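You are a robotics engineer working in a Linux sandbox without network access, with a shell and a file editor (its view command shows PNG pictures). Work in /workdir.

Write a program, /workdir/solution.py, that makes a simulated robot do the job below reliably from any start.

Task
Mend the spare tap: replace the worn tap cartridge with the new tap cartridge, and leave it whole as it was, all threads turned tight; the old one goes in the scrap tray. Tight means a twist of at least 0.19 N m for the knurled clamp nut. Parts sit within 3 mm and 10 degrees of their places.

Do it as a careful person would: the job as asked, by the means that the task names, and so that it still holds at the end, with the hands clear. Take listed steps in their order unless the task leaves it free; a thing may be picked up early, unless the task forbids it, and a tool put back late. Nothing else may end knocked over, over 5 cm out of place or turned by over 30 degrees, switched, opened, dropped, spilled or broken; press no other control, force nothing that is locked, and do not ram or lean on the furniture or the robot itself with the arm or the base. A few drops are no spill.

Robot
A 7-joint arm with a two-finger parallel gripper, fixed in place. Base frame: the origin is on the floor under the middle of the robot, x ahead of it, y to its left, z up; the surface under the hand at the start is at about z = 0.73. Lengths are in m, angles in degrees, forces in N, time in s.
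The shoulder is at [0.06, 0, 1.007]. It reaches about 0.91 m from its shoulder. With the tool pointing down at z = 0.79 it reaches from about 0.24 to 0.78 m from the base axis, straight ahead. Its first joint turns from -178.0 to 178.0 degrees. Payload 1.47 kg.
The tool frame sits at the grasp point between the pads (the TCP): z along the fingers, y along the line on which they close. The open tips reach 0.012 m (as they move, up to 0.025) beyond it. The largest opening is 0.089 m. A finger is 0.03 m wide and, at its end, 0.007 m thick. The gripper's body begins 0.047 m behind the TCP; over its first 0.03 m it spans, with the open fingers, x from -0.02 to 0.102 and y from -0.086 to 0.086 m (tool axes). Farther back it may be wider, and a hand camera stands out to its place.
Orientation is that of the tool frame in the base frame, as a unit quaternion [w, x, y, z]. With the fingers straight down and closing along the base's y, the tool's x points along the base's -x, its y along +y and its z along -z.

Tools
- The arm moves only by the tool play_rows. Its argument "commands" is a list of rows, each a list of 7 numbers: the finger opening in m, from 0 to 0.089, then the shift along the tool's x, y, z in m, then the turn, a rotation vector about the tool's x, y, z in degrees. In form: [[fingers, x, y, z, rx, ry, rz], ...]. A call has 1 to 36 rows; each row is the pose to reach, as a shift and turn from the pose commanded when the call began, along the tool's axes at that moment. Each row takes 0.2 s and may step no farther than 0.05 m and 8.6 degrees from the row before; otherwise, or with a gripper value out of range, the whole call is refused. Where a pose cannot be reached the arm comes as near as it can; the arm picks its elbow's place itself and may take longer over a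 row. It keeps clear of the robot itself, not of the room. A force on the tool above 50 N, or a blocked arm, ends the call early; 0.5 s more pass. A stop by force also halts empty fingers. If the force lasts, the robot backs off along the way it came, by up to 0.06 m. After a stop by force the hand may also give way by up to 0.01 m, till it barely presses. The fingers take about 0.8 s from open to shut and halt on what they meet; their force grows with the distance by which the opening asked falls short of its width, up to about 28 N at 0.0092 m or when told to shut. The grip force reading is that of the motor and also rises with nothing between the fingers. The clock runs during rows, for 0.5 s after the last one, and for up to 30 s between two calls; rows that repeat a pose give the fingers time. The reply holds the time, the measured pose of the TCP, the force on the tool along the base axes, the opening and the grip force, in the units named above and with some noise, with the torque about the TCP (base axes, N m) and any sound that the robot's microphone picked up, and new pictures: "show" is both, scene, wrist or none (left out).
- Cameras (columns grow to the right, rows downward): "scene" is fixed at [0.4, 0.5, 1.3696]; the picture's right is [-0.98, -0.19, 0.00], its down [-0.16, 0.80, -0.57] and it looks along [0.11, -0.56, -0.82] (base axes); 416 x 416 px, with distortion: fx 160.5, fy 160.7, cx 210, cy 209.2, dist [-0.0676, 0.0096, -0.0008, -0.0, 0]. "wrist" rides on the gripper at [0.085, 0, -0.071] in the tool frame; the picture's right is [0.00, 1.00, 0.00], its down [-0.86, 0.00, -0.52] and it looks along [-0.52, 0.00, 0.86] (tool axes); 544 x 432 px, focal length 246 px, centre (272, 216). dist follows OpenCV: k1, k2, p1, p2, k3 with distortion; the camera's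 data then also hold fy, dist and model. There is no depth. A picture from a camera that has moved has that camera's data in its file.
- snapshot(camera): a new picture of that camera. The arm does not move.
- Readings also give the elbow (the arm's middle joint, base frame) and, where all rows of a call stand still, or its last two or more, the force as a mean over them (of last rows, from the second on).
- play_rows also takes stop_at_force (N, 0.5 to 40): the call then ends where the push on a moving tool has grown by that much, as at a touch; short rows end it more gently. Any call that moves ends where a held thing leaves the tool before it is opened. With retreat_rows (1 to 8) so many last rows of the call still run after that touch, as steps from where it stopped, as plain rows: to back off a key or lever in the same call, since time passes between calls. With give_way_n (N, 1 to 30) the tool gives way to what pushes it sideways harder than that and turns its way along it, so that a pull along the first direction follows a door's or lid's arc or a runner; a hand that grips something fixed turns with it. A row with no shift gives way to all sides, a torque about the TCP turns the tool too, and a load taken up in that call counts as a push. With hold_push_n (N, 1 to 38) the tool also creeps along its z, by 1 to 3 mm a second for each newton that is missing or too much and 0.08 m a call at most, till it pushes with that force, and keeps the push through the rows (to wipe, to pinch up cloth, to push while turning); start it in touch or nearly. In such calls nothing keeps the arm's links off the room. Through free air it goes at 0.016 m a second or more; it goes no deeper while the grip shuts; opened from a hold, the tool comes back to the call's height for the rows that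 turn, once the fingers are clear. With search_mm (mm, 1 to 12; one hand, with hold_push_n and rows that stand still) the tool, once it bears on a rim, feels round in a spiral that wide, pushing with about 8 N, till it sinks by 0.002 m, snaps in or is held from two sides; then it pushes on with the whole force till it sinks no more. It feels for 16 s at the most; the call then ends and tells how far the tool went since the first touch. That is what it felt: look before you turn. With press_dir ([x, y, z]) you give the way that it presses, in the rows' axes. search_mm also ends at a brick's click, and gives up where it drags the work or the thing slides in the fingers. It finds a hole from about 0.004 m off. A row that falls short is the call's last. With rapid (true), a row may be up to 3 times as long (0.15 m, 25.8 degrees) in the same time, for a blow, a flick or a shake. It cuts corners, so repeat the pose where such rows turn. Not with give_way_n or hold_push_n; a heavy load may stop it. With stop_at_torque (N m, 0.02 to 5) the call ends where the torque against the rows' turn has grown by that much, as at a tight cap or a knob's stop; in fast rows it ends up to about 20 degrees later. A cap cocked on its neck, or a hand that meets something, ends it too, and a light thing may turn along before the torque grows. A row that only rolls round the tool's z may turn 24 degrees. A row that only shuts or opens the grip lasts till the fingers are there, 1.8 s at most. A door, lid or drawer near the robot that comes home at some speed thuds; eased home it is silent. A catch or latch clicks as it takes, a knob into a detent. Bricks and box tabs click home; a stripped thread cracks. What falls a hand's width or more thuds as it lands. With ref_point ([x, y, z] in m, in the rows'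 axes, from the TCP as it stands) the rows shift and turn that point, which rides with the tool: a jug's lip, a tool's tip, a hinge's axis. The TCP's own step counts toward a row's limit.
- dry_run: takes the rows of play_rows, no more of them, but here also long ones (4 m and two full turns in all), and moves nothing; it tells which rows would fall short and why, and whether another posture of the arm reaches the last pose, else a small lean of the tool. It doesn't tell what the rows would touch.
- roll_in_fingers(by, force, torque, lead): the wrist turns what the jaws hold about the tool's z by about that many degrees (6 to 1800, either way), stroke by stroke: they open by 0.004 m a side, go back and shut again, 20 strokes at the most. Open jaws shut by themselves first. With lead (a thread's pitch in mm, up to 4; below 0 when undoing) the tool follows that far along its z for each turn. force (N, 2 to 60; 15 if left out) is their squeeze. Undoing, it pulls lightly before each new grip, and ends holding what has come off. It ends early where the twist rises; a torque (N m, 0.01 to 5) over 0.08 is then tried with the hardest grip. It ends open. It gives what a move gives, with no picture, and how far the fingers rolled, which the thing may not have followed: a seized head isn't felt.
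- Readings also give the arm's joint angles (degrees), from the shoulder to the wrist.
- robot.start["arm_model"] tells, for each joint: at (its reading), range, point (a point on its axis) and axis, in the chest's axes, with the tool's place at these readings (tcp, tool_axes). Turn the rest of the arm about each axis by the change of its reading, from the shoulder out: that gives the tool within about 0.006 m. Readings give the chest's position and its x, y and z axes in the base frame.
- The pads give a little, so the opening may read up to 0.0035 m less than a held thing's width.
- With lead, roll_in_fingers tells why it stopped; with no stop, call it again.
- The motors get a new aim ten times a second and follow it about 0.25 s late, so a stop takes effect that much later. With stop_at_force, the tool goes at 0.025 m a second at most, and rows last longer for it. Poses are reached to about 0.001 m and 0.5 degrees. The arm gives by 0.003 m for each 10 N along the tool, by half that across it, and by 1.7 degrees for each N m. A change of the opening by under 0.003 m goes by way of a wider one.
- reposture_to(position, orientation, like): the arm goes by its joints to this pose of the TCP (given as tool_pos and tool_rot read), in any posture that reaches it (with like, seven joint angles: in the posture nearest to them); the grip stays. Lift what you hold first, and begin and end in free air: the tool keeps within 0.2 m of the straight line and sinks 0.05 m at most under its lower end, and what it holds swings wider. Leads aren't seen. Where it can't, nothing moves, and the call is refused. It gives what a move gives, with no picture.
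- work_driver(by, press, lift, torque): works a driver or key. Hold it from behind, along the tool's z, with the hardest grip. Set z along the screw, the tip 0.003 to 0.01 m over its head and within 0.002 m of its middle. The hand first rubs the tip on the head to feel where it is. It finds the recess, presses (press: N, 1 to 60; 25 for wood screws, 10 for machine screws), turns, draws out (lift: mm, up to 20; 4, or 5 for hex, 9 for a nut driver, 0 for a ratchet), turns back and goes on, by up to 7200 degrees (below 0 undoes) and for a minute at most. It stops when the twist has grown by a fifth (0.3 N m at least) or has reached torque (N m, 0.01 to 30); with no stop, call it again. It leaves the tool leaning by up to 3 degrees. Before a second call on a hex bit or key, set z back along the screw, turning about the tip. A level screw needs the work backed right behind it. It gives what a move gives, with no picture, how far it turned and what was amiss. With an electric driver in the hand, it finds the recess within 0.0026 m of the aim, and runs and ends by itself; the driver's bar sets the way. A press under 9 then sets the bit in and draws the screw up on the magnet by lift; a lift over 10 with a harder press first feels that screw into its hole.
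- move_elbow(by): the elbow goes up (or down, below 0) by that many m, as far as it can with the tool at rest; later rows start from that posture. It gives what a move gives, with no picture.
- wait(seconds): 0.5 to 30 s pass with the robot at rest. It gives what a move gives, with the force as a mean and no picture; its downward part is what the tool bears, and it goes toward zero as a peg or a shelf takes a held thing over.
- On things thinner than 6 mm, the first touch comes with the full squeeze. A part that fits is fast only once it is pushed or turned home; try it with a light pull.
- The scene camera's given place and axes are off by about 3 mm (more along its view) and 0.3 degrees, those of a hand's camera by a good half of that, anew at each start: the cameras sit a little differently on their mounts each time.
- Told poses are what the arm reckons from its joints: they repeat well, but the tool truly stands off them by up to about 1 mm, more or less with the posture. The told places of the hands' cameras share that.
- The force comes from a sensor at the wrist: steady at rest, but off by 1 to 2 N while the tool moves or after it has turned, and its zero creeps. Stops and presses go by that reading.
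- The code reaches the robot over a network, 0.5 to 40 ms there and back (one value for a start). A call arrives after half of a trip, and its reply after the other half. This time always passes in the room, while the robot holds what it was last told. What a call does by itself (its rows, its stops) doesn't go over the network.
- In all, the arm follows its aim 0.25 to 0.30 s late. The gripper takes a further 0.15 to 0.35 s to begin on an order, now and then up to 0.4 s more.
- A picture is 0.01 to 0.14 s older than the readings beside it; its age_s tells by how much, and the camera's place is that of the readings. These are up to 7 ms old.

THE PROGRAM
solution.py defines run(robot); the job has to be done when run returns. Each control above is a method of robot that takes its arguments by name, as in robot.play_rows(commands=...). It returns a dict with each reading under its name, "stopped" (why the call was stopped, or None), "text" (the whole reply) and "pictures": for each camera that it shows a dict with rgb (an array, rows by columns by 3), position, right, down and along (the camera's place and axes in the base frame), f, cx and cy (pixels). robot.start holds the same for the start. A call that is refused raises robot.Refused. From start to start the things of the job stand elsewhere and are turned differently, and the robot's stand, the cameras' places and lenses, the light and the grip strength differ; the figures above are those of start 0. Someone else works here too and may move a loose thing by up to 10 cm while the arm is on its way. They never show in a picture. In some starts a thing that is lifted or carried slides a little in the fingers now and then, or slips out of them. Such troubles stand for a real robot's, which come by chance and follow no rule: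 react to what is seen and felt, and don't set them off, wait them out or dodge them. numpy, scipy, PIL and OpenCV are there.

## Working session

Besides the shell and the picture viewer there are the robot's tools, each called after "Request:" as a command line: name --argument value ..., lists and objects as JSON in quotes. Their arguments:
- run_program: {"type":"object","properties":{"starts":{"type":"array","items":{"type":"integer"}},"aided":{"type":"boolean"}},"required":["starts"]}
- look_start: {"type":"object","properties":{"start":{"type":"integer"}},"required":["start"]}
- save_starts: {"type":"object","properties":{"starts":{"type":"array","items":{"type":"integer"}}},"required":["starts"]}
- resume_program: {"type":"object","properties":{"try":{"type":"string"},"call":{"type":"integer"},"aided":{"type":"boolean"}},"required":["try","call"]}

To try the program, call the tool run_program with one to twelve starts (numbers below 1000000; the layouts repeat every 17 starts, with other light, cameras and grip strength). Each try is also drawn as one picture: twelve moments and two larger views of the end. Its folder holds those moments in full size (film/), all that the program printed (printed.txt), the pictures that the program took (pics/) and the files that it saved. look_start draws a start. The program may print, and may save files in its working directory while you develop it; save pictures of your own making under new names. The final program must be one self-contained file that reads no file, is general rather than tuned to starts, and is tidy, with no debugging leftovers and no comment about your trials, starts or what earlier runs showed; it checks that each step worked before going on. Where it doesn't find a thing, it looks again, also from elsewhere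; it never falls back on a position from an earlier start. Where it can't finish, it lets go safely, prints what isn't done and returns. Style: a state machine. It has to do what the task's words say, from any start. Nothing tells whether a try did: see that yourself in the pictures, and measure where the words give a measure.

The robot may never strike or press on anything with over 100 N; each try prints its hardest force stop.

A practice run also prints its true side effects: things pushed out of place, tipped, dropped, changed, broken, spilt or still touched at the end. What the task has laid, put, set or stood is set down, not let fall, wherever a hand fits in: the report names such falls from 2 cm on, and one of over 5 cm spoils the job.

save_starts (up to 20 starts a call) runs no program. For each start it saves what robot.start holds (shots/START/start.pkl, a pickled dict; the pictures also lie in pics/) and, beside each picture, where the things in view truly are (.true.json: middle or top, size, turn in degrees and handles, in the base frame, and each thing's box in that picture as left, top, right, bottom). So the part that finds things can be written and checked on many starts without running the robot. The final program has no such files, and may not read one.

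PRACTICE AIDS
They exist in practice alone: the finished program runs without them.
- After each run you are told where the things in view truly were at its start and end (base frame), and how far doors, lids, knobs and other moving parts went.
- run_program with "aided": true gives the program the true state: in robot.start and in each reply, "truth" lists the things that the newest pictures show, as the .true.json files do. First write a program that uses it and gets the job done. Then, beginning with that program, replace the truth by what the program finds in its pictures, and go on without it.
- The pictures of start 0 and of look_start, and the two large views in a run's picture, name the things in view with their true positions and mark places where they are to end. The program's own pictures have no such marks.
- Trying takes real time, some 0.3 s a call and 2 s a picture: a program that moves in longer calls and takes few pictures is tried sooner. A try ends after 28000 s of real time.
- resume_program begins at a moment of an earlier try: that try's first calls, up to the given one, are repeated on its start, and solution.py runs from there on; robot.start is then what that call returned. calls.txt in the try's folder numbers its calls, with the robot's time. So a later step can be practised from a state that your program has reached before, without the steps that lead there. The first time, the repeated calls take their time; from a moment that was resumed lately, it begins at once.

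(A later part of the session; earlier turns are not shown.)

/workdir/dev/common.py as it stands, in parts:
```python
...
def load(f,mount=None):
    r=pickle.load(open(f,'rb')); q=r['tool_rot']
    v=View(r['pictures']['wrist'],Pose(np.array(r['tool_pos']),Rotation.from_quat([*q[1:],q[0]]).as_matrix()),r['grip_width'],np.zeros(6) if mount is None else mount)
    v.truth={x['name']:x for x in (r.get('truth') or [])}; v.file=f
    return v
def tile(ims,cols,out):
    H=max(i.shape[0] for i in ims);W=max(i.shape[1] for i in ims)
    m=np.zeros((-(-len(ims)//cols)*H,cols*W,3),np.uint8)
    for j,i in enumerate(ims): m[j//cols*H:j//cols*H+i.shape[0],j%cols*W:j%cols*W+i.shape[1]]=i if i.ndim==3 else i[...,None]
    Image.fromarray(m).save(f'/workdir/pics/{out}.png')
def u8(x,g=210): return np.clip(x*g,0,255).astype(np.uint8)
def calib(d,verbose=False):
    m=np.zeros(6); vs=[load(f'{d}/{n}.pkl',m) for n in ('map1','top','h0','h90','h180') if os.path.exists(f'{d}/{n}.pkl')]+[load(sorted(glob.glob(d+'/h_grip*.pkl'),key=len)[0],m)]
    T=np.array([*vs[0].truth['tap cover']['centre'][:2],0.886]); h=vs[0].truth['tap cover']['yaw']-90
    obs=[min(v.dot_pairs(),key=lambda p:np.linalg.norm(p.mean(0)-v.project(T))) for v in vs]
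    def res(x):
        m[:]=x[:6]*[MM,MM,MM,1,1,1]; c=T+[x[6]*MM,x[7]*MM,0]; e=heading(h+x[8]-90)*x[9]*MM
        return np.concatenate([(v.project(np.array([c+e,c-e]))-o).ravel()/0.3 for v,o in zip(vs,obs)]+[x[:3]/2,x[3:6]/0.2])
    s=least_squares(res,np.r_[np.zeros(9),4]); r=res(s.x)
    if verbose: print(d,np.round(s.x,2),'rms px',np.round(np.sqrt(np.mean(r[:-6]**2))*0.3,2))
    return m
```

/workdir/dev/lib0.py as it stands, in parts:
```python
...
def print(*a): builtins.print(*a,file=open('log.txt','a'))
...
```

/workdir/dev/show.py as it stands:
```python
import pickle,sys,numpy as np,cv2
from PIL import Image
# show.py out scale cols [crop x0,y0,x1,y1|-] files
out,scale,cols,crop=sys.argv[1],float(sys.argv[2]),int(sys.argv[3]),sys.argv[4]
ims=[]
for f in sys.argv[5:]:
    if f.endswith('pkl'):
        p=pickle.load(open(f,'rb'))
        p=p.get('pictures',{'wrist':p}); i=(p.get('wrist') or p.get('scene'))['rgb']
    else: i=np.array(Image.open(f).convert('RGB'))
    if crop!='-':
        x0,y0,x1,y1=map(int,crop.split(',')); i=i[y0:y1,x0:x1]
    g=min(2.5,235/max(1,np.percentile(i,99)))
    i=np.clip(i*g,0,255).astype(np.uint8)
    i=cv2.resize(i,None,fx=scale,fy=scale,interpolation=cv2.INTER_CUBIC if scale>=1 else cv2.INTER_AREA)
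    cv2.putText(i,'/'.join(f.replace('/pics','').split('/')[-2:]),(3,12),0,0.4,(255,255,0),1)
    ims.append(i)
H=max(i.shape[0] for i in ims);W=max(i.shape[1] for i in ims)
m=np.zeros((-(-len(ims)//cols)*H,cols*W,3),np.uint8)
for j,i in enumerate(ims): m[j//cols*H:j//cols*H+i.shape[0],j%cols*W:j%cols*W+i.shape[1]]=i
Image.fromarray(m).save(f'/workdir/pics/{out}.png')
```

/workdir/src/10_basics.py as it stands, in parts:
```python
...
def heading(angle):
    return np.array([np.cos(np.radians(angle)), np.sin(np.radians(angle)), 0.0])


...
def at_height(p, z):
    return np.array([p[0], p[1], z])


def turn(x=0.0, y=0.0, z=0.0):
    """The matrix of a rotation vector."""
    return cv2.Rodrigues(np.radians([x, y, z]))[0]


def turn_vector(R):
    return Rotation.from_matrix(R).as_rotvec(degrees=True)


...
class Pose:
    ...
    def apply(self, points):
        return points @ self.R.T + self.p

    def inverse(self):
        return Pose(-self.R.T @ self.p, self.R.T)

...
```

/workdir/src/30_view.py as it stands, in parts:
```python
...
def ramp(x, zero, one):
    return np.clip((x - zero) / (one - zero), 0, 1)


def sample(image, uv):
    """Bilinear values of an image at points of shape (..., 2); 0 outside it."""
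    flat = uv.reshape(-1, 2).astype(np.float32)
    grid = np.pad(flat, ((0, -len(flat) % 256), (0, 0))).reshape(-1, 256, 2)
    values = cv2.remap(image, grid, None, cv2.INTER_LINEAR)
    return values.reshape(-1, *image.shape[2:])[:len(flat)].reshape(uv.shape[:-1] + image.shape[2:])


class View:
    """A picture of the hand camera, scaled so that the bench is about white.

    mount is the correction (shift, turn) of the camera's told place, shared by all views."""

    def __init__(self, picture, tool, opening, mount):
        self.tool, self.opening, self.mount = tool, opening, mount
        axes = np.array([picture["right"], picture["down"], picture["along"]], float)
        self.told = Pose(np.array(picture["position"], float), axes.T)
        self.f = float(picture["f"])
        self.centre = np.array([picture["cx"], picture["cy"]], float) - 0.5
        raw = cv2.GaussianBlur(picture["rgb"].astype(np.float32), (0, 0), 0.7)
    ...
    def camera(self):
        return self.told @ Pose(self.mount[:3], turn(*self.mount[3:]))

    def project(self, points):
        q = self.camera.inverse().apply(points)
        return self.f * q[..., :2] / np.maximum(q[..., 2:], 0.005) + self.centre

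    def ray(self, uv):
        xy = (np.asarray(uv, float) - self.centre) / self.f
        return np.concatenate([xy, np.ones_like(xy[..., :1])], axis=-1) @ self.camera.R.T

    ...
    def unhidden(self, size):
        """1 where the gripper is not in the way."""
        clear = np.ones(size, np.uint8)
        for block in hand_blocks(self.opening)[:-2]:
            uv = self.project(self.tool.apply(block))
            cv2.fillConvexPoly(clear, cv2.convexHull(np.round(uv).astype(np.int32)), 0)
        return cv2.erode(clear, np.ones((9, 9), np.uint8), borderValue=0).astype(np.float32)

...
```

View /workdir/pics/a.png

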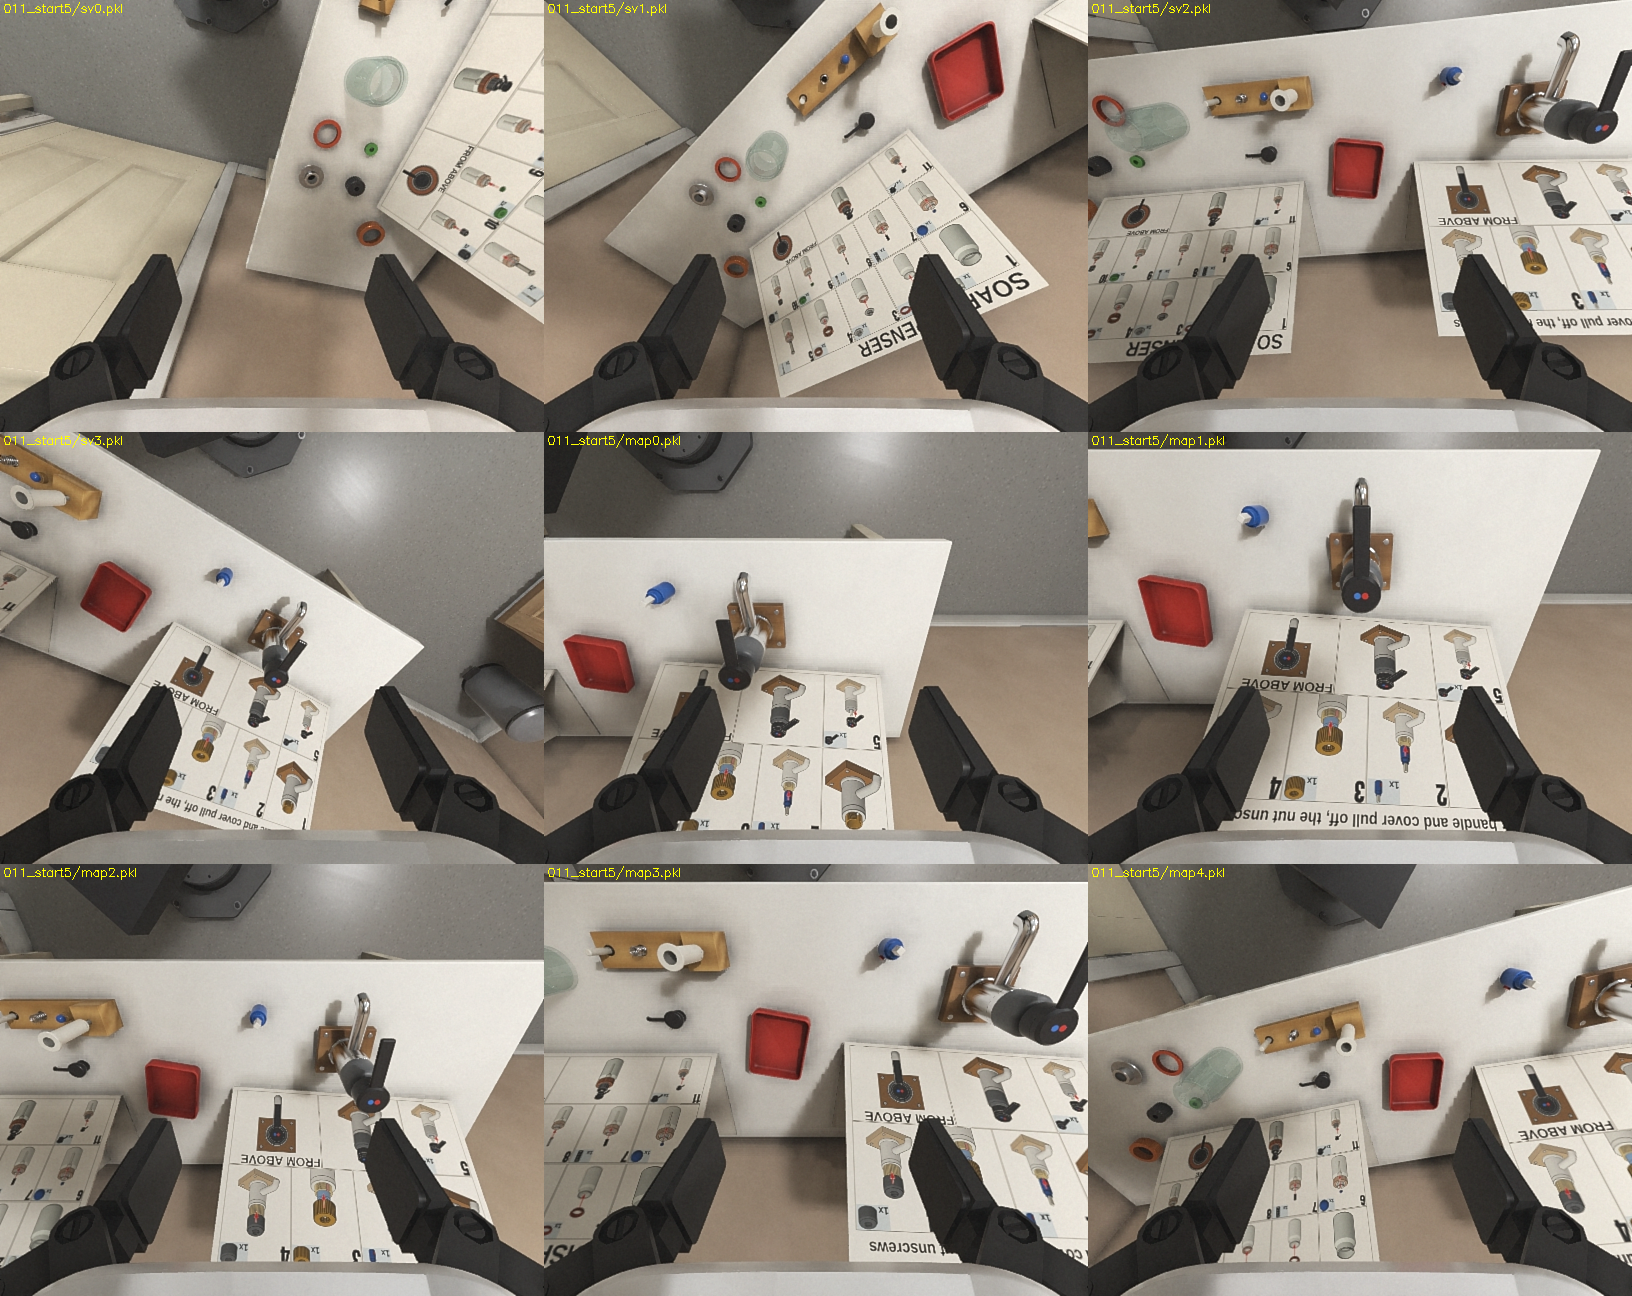

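View /workdir/pics/b.png

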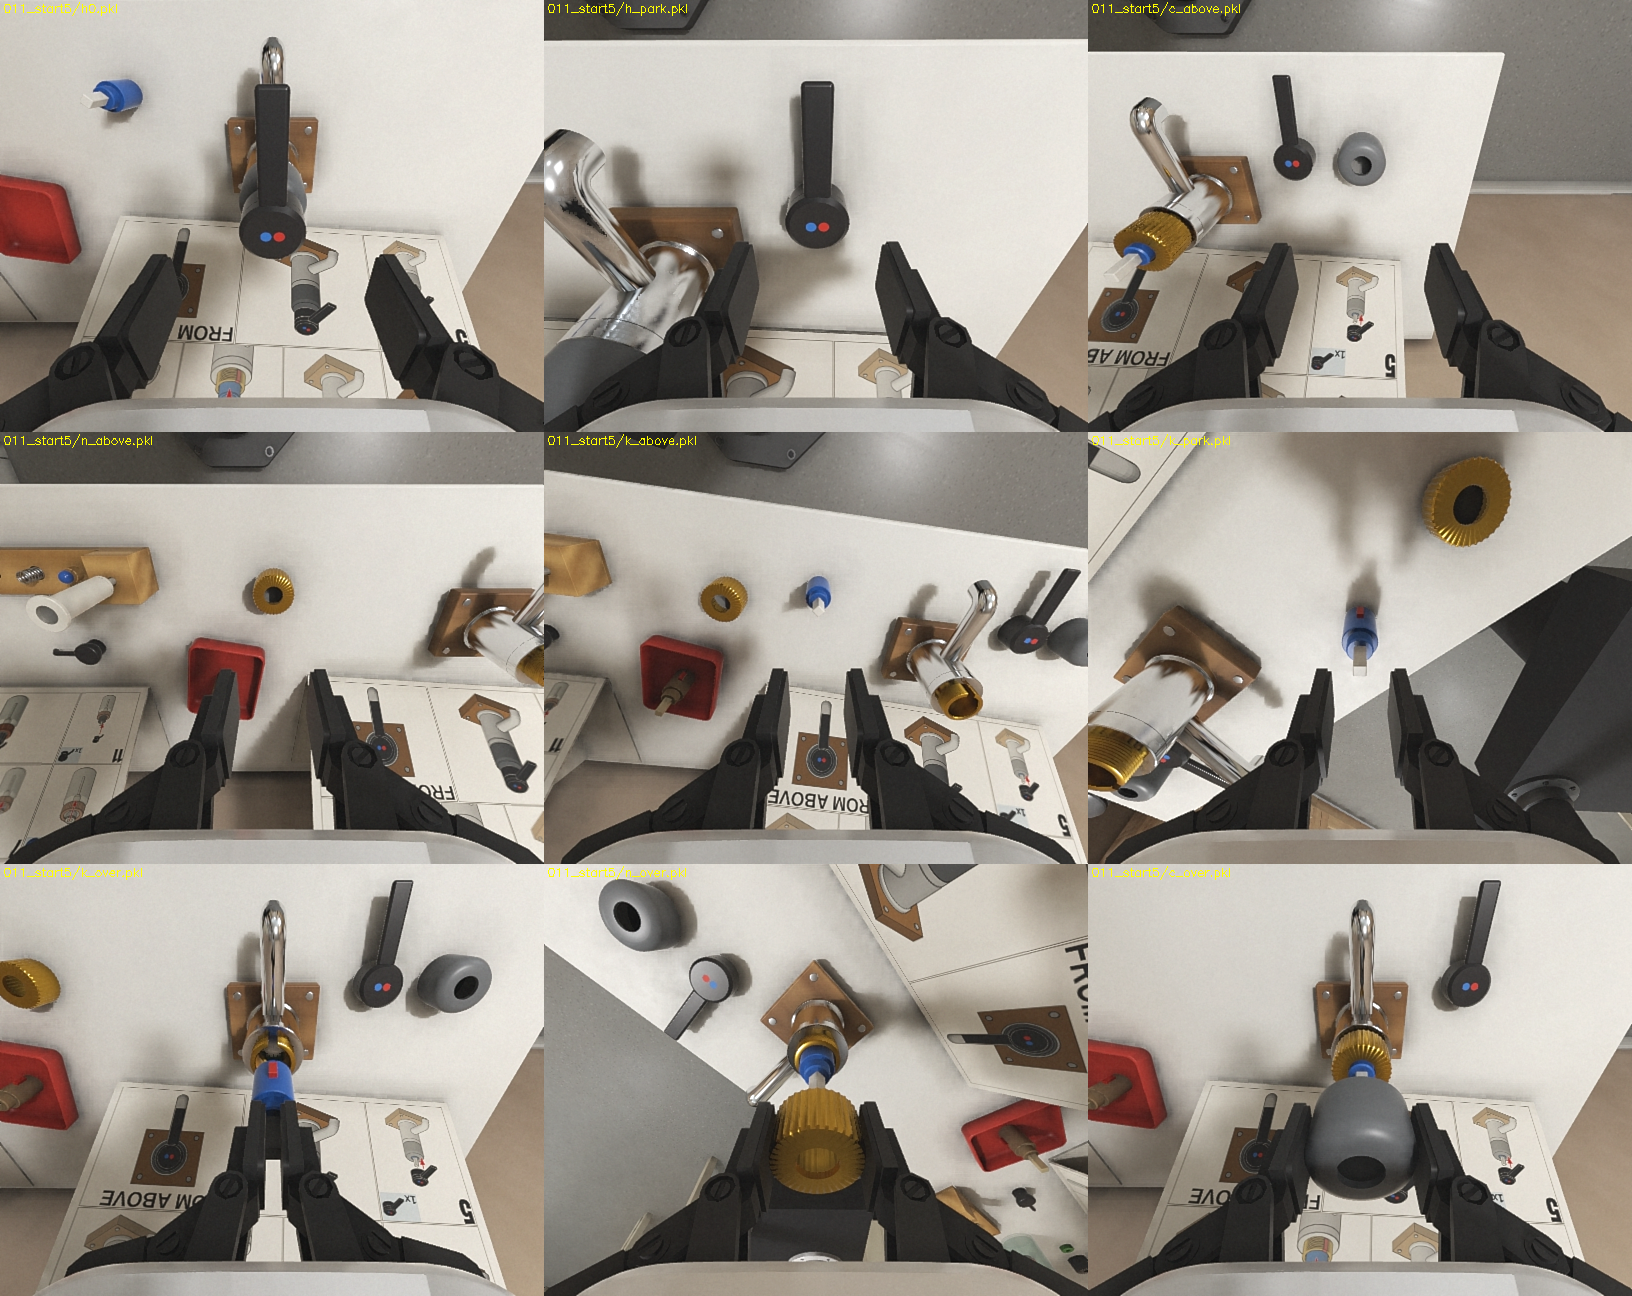

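```bash
cd /workdir && ls runs/011_start5/film && python -c "
from PIL import Image
import glob
for f in sorted(glob.glob('runs/011_start5/film/*')): print(f,Image.open(f).size)
import pickle
s=pickle.load(open('shots/0/start.pkl','rb')); print(s['arm_model']); print(s.keys())
" && python dev/show.py a 1 2 - $(ls runs/011_start6/film/* | sed -n '3p;4p;7p;8p')
```

```text
00_0s.png
01_13s.png
02_31s.png
03_43s.png
04_61s.png
05_75s.png
06_204s.png
07_235s.png
08_280s.png
09_312s.png
10_468s.png
11_500s.png
runs/011_start5/film/00_0s.png (640, 400)
runs/011_start5/film/01_13s.png (640, 400)
runs/011_start5/film/02_31s.png (640, 400)
runs/011_start5/film/03_43s.png (640, 400)
runs/011_start5/film/04_61s.png (640, 400)
runs/011_start5/film/05_75s.png (640, 400)
runs/011_start5/film/06_204s.png (640, 400)
runs/011_start5/film/07_235s.png (640, 400)
runs/011_start5/film/08_280s.png (640, 400)
runs/011_start5/film/09_312s.png (640, 400)
runs/011_start5/film/10_468s.png (640, 400)
runs/011_start5/film/11_500s.png (640, 400)
{'at': [85.41, -53.51, -44.51, 114.59, -35.85, 105.81, -136.04], 'range': [[-175.0, 175.0], [-116.0, 118.0], [-175.0, 175.0], [-3.0, 181.0], [-175.0, 175.0], [-95.0, 178.0], [-175.0, 175.0]], 'point': [[0.06, 0.0, 0.0], [0.06, 0.0, 0.0], [0.0411, -0.2348, 0.1743], [0.0796, -0.2156, 0.2043], [0.3361, -0.0318, 0.3585], [0.3361, -0.0318, 0.3585], [0.3909, 0.021, 0.2616]], 'axis': [[0.0, 0.0, 1.0], [-0.9968, 0.0801, 0.0], [-0.0644, -0.8014, 0.5947], [-0.6774, 0.4727, 0.5636], [0.6931, 0.6668, 0.2738], [-0.6934, 0.7205, 0.0005], [0.0007, 0.0013, -1.0]], 'slides': [False, False, False, False, False, False, False], 'tcp': [0.391, 0.0212, 0.1118], 'tool_axes': [[-1.0, 0.0011, -0.0007], [0.0011, 1.0, 0.0013], [0.0007, 0.0013, -1.0]]}
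dict_keys(['stopped', 'text', 'time_s', 'tool_pos', 'tool_rot', 'contact_force', 'wrist_torque', 'grip_width', 'finger_force', 'joint angles', 'elbow', 'chest position', 'chest axes', 'pictures', 'arm_model'])
```

View /workdir/pics/a.png

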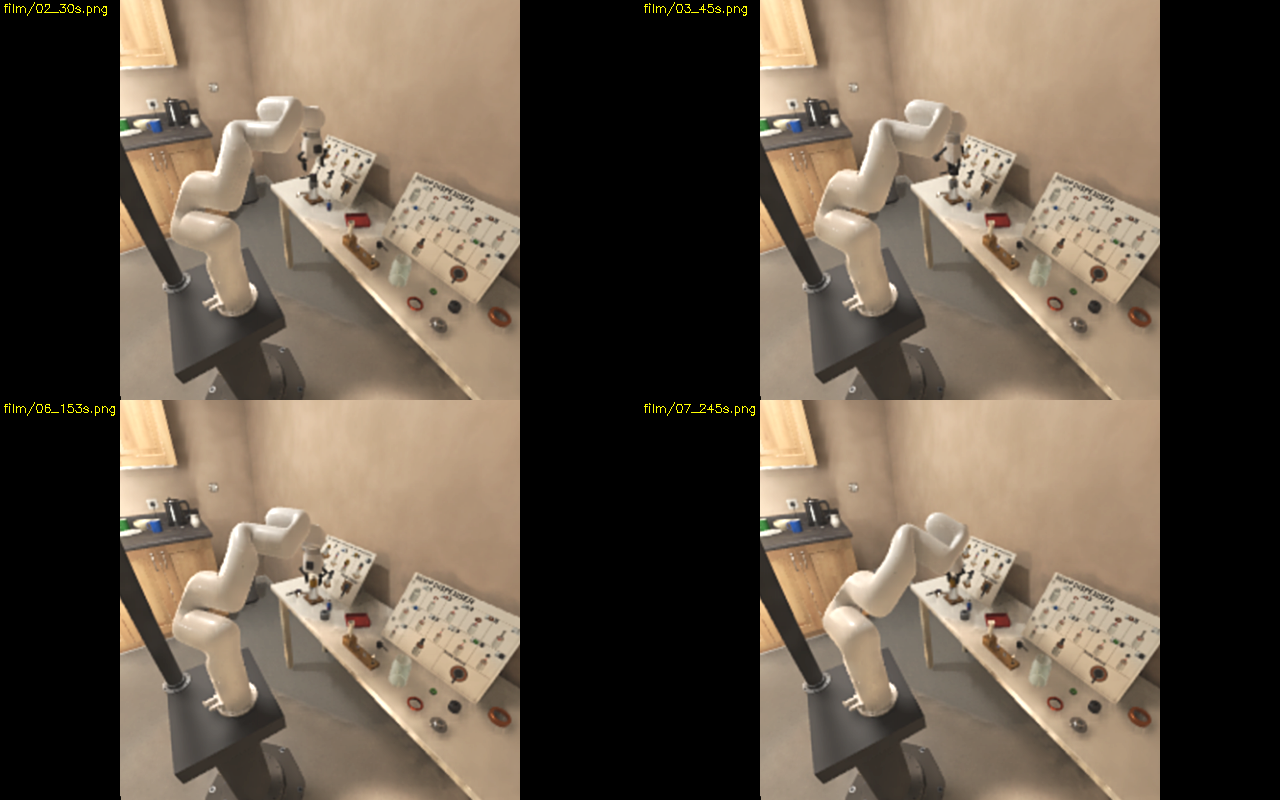

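```bash
cd /workdir && cat > src/20_shapes.py <<'EOF'
# ---------------------------------------------------------------- shapes (given in mm)

def box(xs, ys, zs):
    return np.array([[x, y, z] for x in xs for y in ys for z in zs], float) * MM


def ring(radius, z, count=36):
    a = np.linspace(0, 2 * np.pi, count, endpoint=False)
    return np.stack([radius * np.cos(a), radius * np.sin(a), np.full(count, z)], axis=1) * MM


def lathe(*profile):
    return np.concatenate([ring(radius, z) for radius, z in profile])


@dataclass(eq=False)
class Shape:
    """A thing in its own frame: origin at its foot, z up its axis, x towards its lever or key."""
    name: str
    colour: str
    pieces: list
    holes: tuple = ()  # (radius, height, +1 if it faces up or -1), in mm
    width: float = 0.0
    round: bool = False

    @property
    def points(self):
        return np.concatenate(self.pieces)

    @property
    def height(self):
        return float(self.points[:, 2].max())

    @property
    def middle(self):
        return UP * self.pieces[0][:, 2].max() / 2


def cartridge(name, colour):
    pieces = [lathe((12.5, 0), (12.5, 35)), lathe((9, 35), (9, 47)), box((-4, 4), (-4, 4), (47, 68))]
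    return Shape(name, colour, pieces, width=0.025)


HANDLE = Shape("handle", "black", [lathe((20, 0), (20, 24), (18, 26)), box((0, 78), (-8, 8), (18, 25))], width=0.040)
COVER = Shape("cover", "grey", [lathe((24.5, 0), (24.5, 26), (22, 33), (16, 36))],
              holes=((9.5, 36, 1), (22, 0, -1)), width=0.049, round=True)
NUT = Shape("clamp nut", "brass", [lathe((21, 0), (21, 27))],
            holes=((9.5, 27, 1), (16.5, 0, -1)), width=0.042, round=True)
WORN = cartridge("worn cartridge", "brown")
NEW = cartridge("new cartridge", "blue")
TRAY = Shape("scrap tray", "red", [box((-55, 55), (-45, 45), (0, 25))])


def tip_reach(opening):
    """How far the finger tips stand beyond the TCP: they swing on arcs."""
    return float(np.sqrt(0.055 ** 2 - (opening / 2 - 0.009) ** 2) - 0.030)


def gripper_blocks(opening):
    """Convex blocks, in the tool frame, of the pads, the knuckles and the palm."""
    tip, gap = tip_reach(opening) / MM, opening / 2 / MM
    pad = np.r_[box((-15, 15), (gap, gap + 7), [tip]), box((-16, 16), (gap, gap + 13), [tip - 39])]
    joint = np.r_[box((-16, 16), (gap, gap + 17), [tip - 39]), box((-16, 16), (gap + 4, gap + 38), [tip - 60])]
    links = np.r_[box((-16, 16), (gap, gap + 42), [tip - 58]), box((-16, 16), (10, 58), [-91])]
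    palm = np.r_[box((-20, 20), (-52, 52), [-47]), box((-24, 24), (-56, 56), [-77])]
    return [block * [1, side, 1] for block in (pad, joint, links) for side in (1, -1)] + [palm]


EOF
sed -i 's/hand_blocks(self.opening)\[:-2\]/gripper_blocks(self.opening)/' src/30_view.py
cat >> dev/common.py <<'EOF'
SH={'h':(HANDLE,'tap handle'),'c':(COVER,'tap cover'),'n':(NUT,'knurled clamp nut'),'w':(WORN,'worn tap cartridge'),'k':(NEW,'tap cartridge')}
def tpose(v,c):
    x=v.truth.get(SH[c][1])
    if not x or x['tilt']>3: return None
    h=x['yaw']-90; p=at_height(x['centre'],x['foot_top_z'][0])-heading(h)*{'h':0.029,'w':0.0017,'k':0.0017}.get(c,0)
    return Pose(p,turn(z=h))
def crop(v,centre,half,size=400,pts=(),label='',gamma=0.7):
    c=v.project(centre); s=size/(2*half)
    M=np.array([[s,0,size/2-s*c[0]],[0,s,size/2-s*c[1]]])
    im=cv2.warpAffine(u8(v.rgb.clip(0)**gamma),M,(size,size),flags=cv2.INTER_CUBIC)
    for P,col in pts:
        for q in P: cv2.circle(im,tuple(int(x) for x in np.round(((q-c)*s+size/2)*4)),4,col,-1,cv2.LINE_AA,2)
    cv2.putText(im,label,(3,12),0,0.42,(255,0,255),1)
    return im
EOF
cat > dev/t1.py <<'EOF'
exec(open('/workdir/dev/common.py').read())
d='runs/011_start5'; m=calib(d,True)
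ims=[]
for n in ('h0','h_park','k_park','k_over','n_over','h_grip31'):
    v=load(f'{d}/{n}.pkl',m); im=u8(v.rgb**0.5)
    for b in gripper_blocks(v.opening):
        cv2.polylines(im,[cv2.convexHull(np.round(v.project(v.tool.apply(b))).astype(np.int32))],True,(255,255,0))
    ims.append(im)
tile(ims,3,'a')
print(v.truth['scrap'] if 'scrap' in v.truth else '', v.truth.get('scrap tray'))
EOF
python dev/t1.py
```

```text
runs/011_start5 [-0.61  1.22 -0.54 -0.21 -0.01 -0.01  0.37 -0.71 -0.14  3.9 ] rms px 0.21
{'name': 'scrap', 'top': [0.33, 0.398, 0.734], 'size': [0.084, 0.104], 'yaw': -56.0} {'name': 'scrap tray', 'centre': [0.33, 0.398, 0.742], 'size': [0.09, 0.11, 0.025], 'yaw': -56.0, 'tilt': 0, 'foot_top_z': [0.73, 0.755]}
```

View /workdir/pics/a.png

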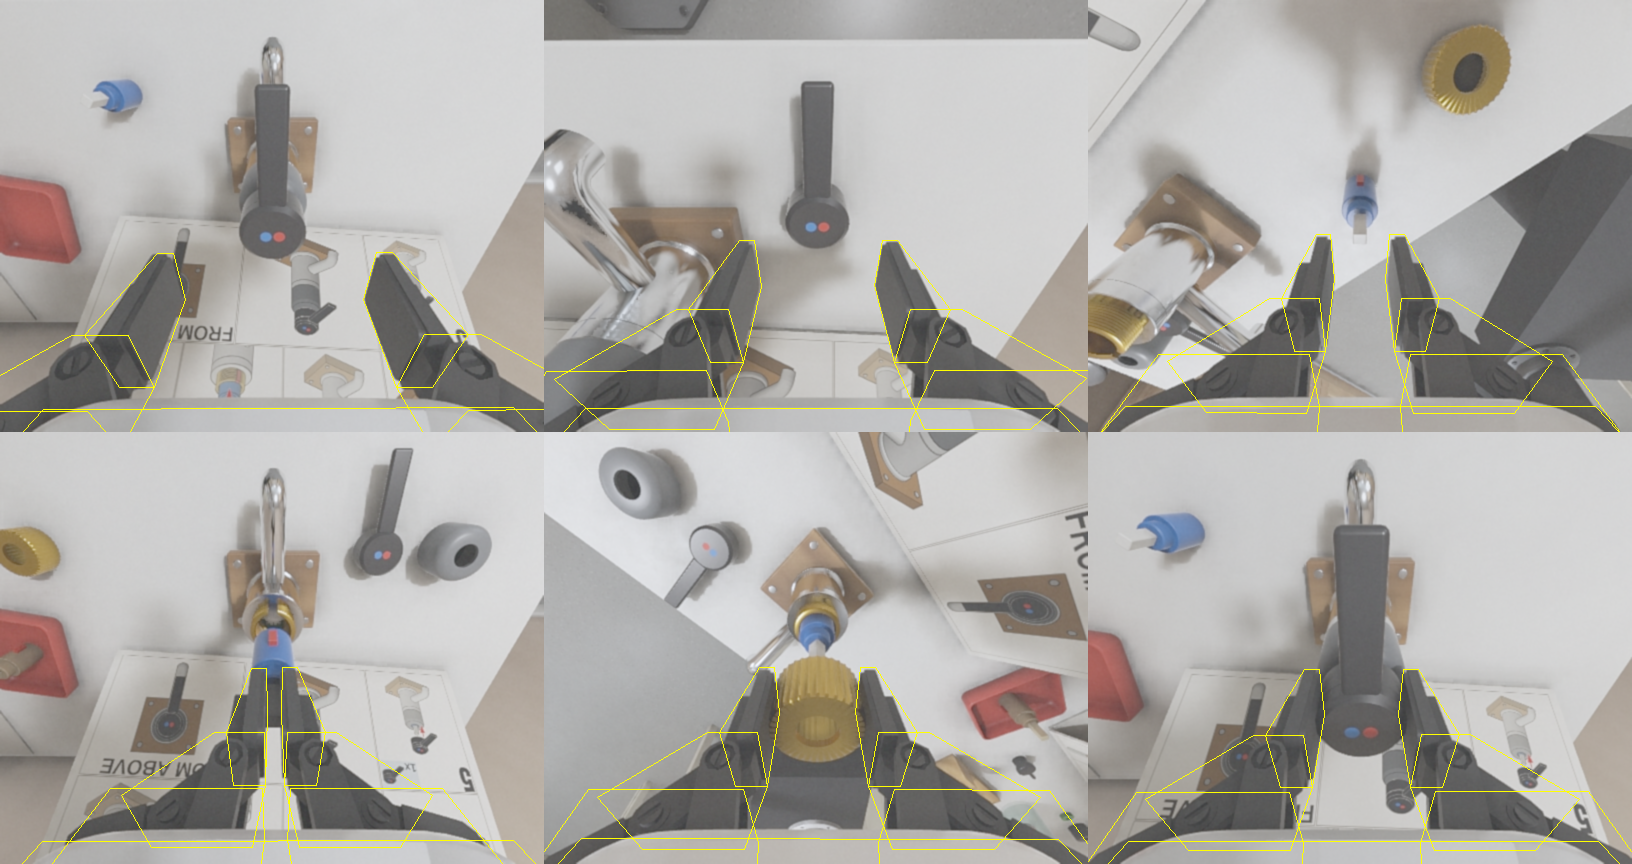

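```bash
cd /workdir && python - <<'EOF'
s=open('src/20_shapes.py').read()
s=s.replace("(gap, gap + 13), [tip - 39])]","(gap, gap + 16), [tip - 36])]").replace("box((-16, 16), (gap, gap + 17), [tip - 39]), box((-16, 16), (gap + 4, gap + 38), [tip - 60])","box((-16, 16), (gap, gap + 17), [tip - 36]), box((-16, 16), (gap, gap + 34), [tip - 58])").replace("(gap, gap + 42), [tip - 58]","(gap, gap + 40), [tip - 60]").replace("box((-20, 20), (-52, 52), [-47]), box((-24, 24), (-56, 56), [-77])","box((-24, 24), (-54, 54), [-47]), box((-28, 28), (-56, 56), [-77])")
open('src/20_shapes.py','w').write(s)
EOF
cat > src/40_fit.py <<'EOF'


# ---------------------------------------------------------------- fitting shapes to pictures

def hull_sides(uv):
    """Corner numbers of a convex hull and the outward normal of the side after each."""
    order = cv2.convexHull(uv.astype(np.float32), returnPoints=False)[:, 0]
    side = np.roll(uv[order], -1, axis=0) - uv[order]
    length = np.linalg.norm(side, axis=1).clip(1e-9)
    return order, side[:, ::-1] * [1, -1] / length[:, None], length


def outline(shape, pose, view):
    """The edges that a view should show: points on the shape, picture normals, and which are rims of holes."""
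    pictured = [view.project(pose.apply(piece)) for piece in shape.pieces]
    hulls = [hull_sides(uv) for uv in pictured]
    spacing = max(1.5, sum(hull[2].sum() for hull in hulls) / 90)
    points, normals, inner = [], [], []
    for i, (piece, (order, outward, length)) in enumerate(zip(shape.pieces, hulls)):
        ends = np.cumsum(length)
        along = np.arange(min(spacing, ends[-1]) / 2, ends[-1], spacing)
        side = np.searchsorted(ends, along)
        share = ((ends[side] - along) / length[side])[:, None]
        spots = share * piece[order[side]] + (1 - share) * piece[np.roll(order, -1)[side]]
        uv, seen = view.project(pose.apply(spots)) + 0.5 * outward[side], np.ones(len(side), bool)
        for j, (corners, facing, _) in enumerate(hulls):
            if j != i:
                seen &= (uv @ facing.T - (pictured[j][corners] * facing).sum(axis=1)).max(axis=1) > 0
        points.append(spots[seen])
        normals.append(outward[side][seen])
    outer = sum(map(len, points))
    eye = pose.inverse().apply(view.camera.p)
    for radius, z, facing in shape.holes:
        if facing * (eye[2] - z * MM) > 0.25 * np.linalg.norm(eye):
            rim = ring(radius, z, 24)
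            uv = view.project(pose.apply(rim))
            side = np.roll(uv, -1, axis=0) - np.roll(uv, 1, axis=0)
            points.append(rim)
            normals.append(side[:, ::-1] * [1, -1] / np.linalg.norm(side, axis=1, keepdims=True))
    points, normals = np.concatenate(points), np.concatenate(normals)
    seen = sample(view.clear, view.project(pose.apply(points))) > 0.99
    return points[seen], normals[seen], (np.arange(len(points)) >= outer)[seen]


def find_edges(view, uv, normals, reach):
    """How far along each normal the likeliest edge lies, in pixels, and how clear it is, from 0 to 1."""
    steps = np.arange(-np.ceil(reach) - 2, np.ceil(reach) + 3)
    line = sample(view.rgb, uv[:, None] + steps[None, :, None] * normals[:, None])
    slope = np.linalg.norm(line[:, 2:] - line[:, :-2], axis=2)
    contrast = (slope / (line[:, 1:-1].mean(axis=2) + 0.25))[:, 1:-1]
    before, here, after = slope[:, :-2], slope[:, 1:-1], slope[:, 2:]
    clearness = (here >= before) * (here > after) * contrast / (contrast + 0.15) * ramp(contrast, 0.03, 0.1)
    best = np.arange(len(uv)), np.argmax(clearness * np.exp(-0.7 * (steps[2:-2] / reach) ** 2), axis=1)
    bend = (2 * here - before - after)[best].clip(1e-6)
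    return steps[2:-2][best[1]] + np.clip((after - before)[best] / (2 * bend), -0.5, 0.5), clearness[best]
EOF
cat > dev/mkdata.py <<'EOF'
exec(open('/workdir/dev/common.py').read())
M={}
for d in sorted(glob.glob('runs/011_*'))+['runs/009_start4']:
    M[d]=calib(d,True)
pickle.dump(M,open('dev/mounts.pkl','wb'))
EOF
python dev/mkdata.py
cat > dev/t1.py <<'EOF'
exec(open('/workdir/dev/common.py').read())
M=pickle.load(open('dev/mounts.pkl','rb'))
ims=[]
for d,n,c in [(5,'h_park','h'),(5,'c_low','h'),(6,'c_park','h'),(5,'h90','h'),(5,'c_park','c'),(5,'h_grip144','c'),(5,'c_over','c'),(6,'n_low','c'),(5,'n_park','n'),(5,'k_grip96','n'),(5,'n_low','n'),(5,'w_park','w'),(5,'k_park','k'),(5,'n_low','k'),(5,'c_grip45','k'),(6,'c_low','k')]:
    d=f'runs/011_start{d}'; v=load(f'{d}/{n}.pkl',M[d]); P=tpose(v,c); S=SH[c][0]
    if P is None: continue
    X,N,I=outline(S,P,v); uv=v.project(P.apply(X)); a=v.project(P.apply(S.points))
    ims.append(crop(v,P.apply((S.points.max(0)+S.points.min(0))/2),np.ptp(a,axis=0).max()*0.62,380,[(uv,(0,255,0))],d[-6:]+n))
tile(ims,4,'a')
EOF
python dev/t1.py
```

```text
runs/011_start0 [-2.6   0.31 -0.3   0.    0.07  0.09 -0.39 -0.52 -0.13  3.88] rms px 0.11
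runs/011_start10 [ 1.23 -0.64 -3.67 -0.11 -0.   -0.02 -1.06 -0.67 -0.42  3.92] rms px 0.11
runs/011_start13 [-1.33  0.57 -1.7  -0.12  0.15  0.12  0.69 -0.14  0.09  3.93] rms px 0.13
runs/011_start15 [ 0.03  0.72  0.77  0.06 -0.02 -0.01 -0.42  0.44  0.02  3.88] rms px 0.07
runs/011_start2 [ 0.43 -1.83 -0.9   0.07 -0.03 -0.03  1.07  0.29  0.08  3.88] rms px 0.08
runs/011_start5 [-0.61  1.22 -0.54 -0.21 -0.01 -0.01  0.37 -0.71 -0.15  3.9 ] rms px 0.21
runs/011_start6 [-1.14 -1.05 -0.89 -0.16 -0.14 -0.04  0.41  0.13 -0.23  3.86] rms px 0.1
runs/011_start7 [-2.12  0.34  0.26  0.03 -0.02  0.02  0.2   0.86  0.03  3.85] rms px 0.13
runs/009_start4 [ 2.93 -0.78  0.78 -0.18 -0.37 -0.27 -0.33  0.2   0.02  3.92] rms px 0.27
```

View /workdir/pics/a.png

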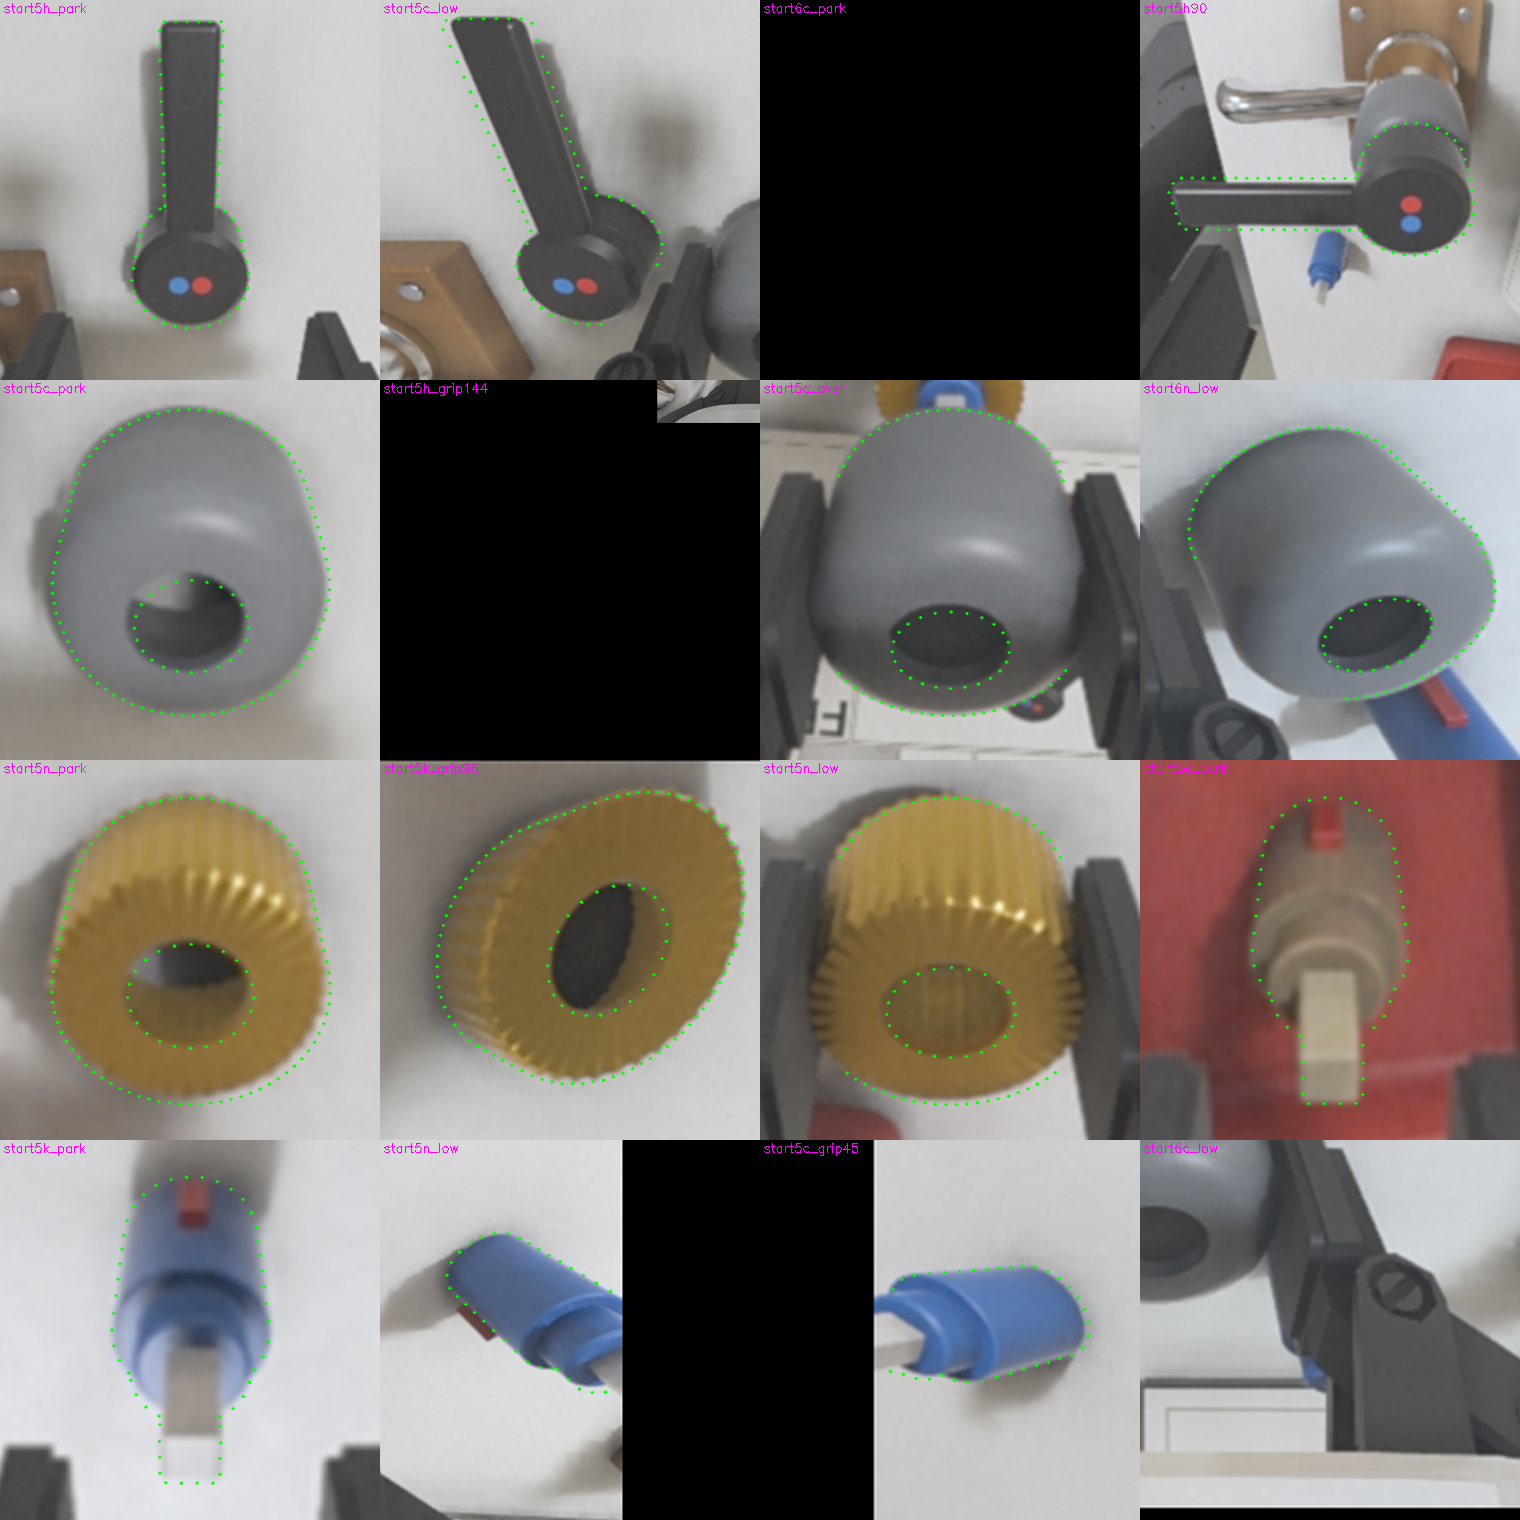

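```bash
cd /workdir && cat >> src/40_fit.py <<'EOF'


def edge_matches(shape, pose, view, reach):
    """Outline points with their normals, where along these the picture's edges lie, and weights."""
    points, normals, _ = outline(shape, pose, view)
    uv = view.project(pose.apply(points))
    pixels = max(2.0, reach * view.scale(pose.apply(shape.middle)))
    offsets, clearness = find_edges(view, uv, normals, pixels)
    return points, normals, offsets, clearness, pixels


def refine(shape, pose, views, free=SLIDING, reaches=(6, 4, 2.5, 1.5, 1, 1)):
    """Moves a pose in its free directions till its outline lies on the pictures' edges."""
    for reach in reaches:
        middle = pose.apply(shape.middle)
        rows, wanted, trust, spread = [], [], [], []
        for view in views:
            points, normals, offsets, clearness, pixels = edge_matches(shape, pose, view, reach * MM)
            world = pose.apply(points)
            flow = view.project(world[:, None] + MM * np.eye(3)) - view.project(world)[:, None]
            by_shift = (flow * normals[:, None]).sum(axis=2)
            by_turn = np.radians(np.cross((world - middle) / MM, by_shift))
            rows.append(np.hstack([by_shift, by_turn]) * free)
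            wanted.append(offsets)
            trust.append(clearness)
            spread.append(np.full(len(points), pixels / 4))
        rows, wanted, trust, spread = map(np.concatenate, (rows, wanted, trust, spread))
        weight = trust
        for _ in range(4):
            step = np.linalg.solve(rows.T @ (weight[:, None] * rows) + 0.05 * np.eye(6), rows.T @ (weight * wanted))
            weight = trust / (1 + ((rows @ step - wanted) / spread) ** 2)
        R = turn(*step[3:])
        pose = Pose(middle + step[:3] * MM + R @ (pose.p - middle), R @ pose.R)
    return pose
EOF
python - <<'EOF'
s=open('/workdir/src/40_fit.py').read()
s=s.replace("def hull_sides(uv):","SLIDING = np.array([1, 1, 0, 0, 0, 1])\nLEVEL = np.array([1, 1, 1, 0, 0, 1])\nLOOSE = np.ones(6)\n\n\ndef hull_sides(uv):",1)
open('/workdir/src/40_fit.py','w').write(s)
s=open('/workdir/src/30_view.py').read()
s=s.replace('''    def ray(self, uv):''','''    def scale(self, point):
        """Pixels for each metre at a point."""
        return self.f / max(0.03, self.camera.inverse().apply(point)[2])

    def shows(self, points):
        """The share of the points that lie in the picture, clear of the gripper."""
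        return float(sample(self.clear, self.project(points)).mean())

    def ray(self, uv):''')
s=s.replace('''((0, -len(flat) % 256), (0, 0))''','''((0, 256 - len(flat) % 256), (0, 0))''')
s=s.replace('''    @property
    def camera(self):
        return self.told @ Pose(self.mount[:3], turn(*self.mount[3:]))
''','''    @property
    def camera(self):
        return self.told @ self.mount
''').replace("mount is the correction (shift, turn) of","mount is the correction of")
open('/workdir/src/30_view.py','w').write(s)
s=open('/workdir/dev/common.py').read()
s=s.replace("np.zeros(6) if mount is None else mount)","Pose(np.zeros(3)) if mount is None else mount if isinstance(mount,Pose) else Pose(mount[:3],turn(*mount[3:])))")
s=s.replace("m=np.zeros(6); vs","m=Pose(np.zeros(3)); vs").replace("m[:]=x[:6]*[MM,MM,MM,1,1,1];","m.p=x[:3]*MM; m.R=turn(*x[3:6]);").replace("    return m\n","    return np.r_[m.p,turn_vector(m.R)]\n")
open('/workdir/dev/common.py','w').write(s)
EOF
cat > dev/shapefit.py <<'EOF'
exec(open('/workdir/dev/common.py').read())
M=pickle.load(open('dev/mounts.pkl','rb'))
mk={
'h':(lambda q:Shape('h','black',[lathe((q[0],0),(q[1],q[2]),(q[3],26)),np.r_[box([0],(-q[4],q[4]),(q[5],q[6])),box([q[7]],(-q[8],q[8]),(q[9],q[10]))]]),[20,20,23,18,8,18,25,78,8,18,25]),
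'c':(lambda q:Shape('c','grey',[lathe((q[0],0),(q[1],22),(q[2],28),(q[3],33),(q[4],36))],holes=((q[5],q[6],1),)),[24.5,24.5,24,21,15,9.7,35.7]),
'n':(lambda q:Shape('n','brass',[lathe((q[0],0),(q[1],q[2]))],holes=((q[3],q[4],1),)),[21,21,27,9.5,27]),
'k':(lambda q:Shape('k','blue',[lathe((q[0],0),(q[0],q[1])),lathe((q[2],q[1]),(q[2],q[3])),box((-q[4],q[4]),(-q[4],q[4]),(q[3],q[5]))]),[12.5,35,9,47,4,68]),
}
mk['w']=mk['k']
for c in 'hcnkw':
    data=[]
    for d in M:
        for f in sorted(glob.glob(d+'/*.pkl')):
            r=pickle.load(open(f,'rb'))
            if 'wrist' not in r['pictures']: continue
            x=[x for x in r.get('truth') or [] if x['name']==SH[c][1]]
            if not x or x[0]['foot_top_z'][0]>0.7355 or np.linalg.norm(np.array(x[0]['centre'])-r['pictures']['wrist']['position'])>0.27: continue
            v=load(f,M[d]); P=tpose(v,c)
            if P is None or v.shows(P.apply(SH[c][0].points))<0.98 or len(data)>45 or v.camera.inverse().apply(P.p)[2]<0.05: continue
            data.append([v,P,P])
    F,q0=mk[c]; q=np.array(q0,float)
    for it in range(5):
        S=F(q); H=np.eye(len(q))*2.; g=2*(np.array(q0)-q); rs=[]
        for e in data:
            v=e[0]; P=e[1]=refine(S,e[1],[v],reaches=(1.5,1,1))
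            X,N,off,w,px=edge_matches(S,P,v,1.2*MM); w=w/(1+(off/0.6)**2); uv=v.project(P.apply(X)); rs.append(np.sqrt((w*off**2).sum()/w.sum()))
            J=[]
            for k in range(len(q)):
                X2,N2,_=outline(F(q+0.2*np.eye(len(q))[k]),P,v); u2=v.project(P.apply(X2))
                j=(np.linalg.norm(uv[:,None]-u2,axis=2)+10*(1-N@N2.T)).argmin(1); J.append(((u2[j]-uv)*(N+N2[j])/2).sum(1).clip(-.6,.6)/0.2)
            J=np.array(J).T
            W=P.apply(X); B=((v.project(W[:,None]+MM*np.eye(3)[:2])-uv[:,None])*N[:,None]).sum(2)
            J=J-B@np.linalg.solve(B.T@(w[:,None]*B),B.T@(w[:,None]*J))
            H+=J.T@(w[:,None]*J); g+=J.T@(w*off)
        q+=np.linalg.solve(H,g)
    E=np.array([e[0].tool.R.T@(e[1].p-e[2].p) for e in data])*1e3
    print(c,len(data),np.round(q,1),'rms',np.round(np.mean(rs),2),'err tool',np.round(np.median(E,0),2),np.round(E.std(0),2))
EOF
time python dev/shapefit.py
```

```text
h 29 [19.5 19.8 23.6 17.9  7.5 19.  23.6 77.3  7.6 19.4 23.6] rms 0.34 err tool [ 0.6  -0.06 -0.  ] [0.68 0.54 0.  ]
c 18 [24.3 24.4 24.6 22.5 15.   9.9 35.8] rms 0.24 err tool [ 0.32  0.02 -0.  ] [0.86 0.69 0.  ]
n 8 [20.7 20.9 26.2  9.4 27.3] rms 0.3 err tool [0.66 0.19 0.  ] [0.39 0.46 0.  ]
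k 37 [12.2 35.9  8.7 45.6  3.7 67.4] rms 0.29 err tool [-0.12  0.01 -0.  ] [0.94 0.66 0.  ]
w 10 [12.4 35.   8.6 46.7  3.9 67.7] rms 0.4 err tool [0.02 0.   0.  ] [0.6 0.8 0. ]
real	0m15.926s
user	0m11.942s
sys	0m4.095s
```

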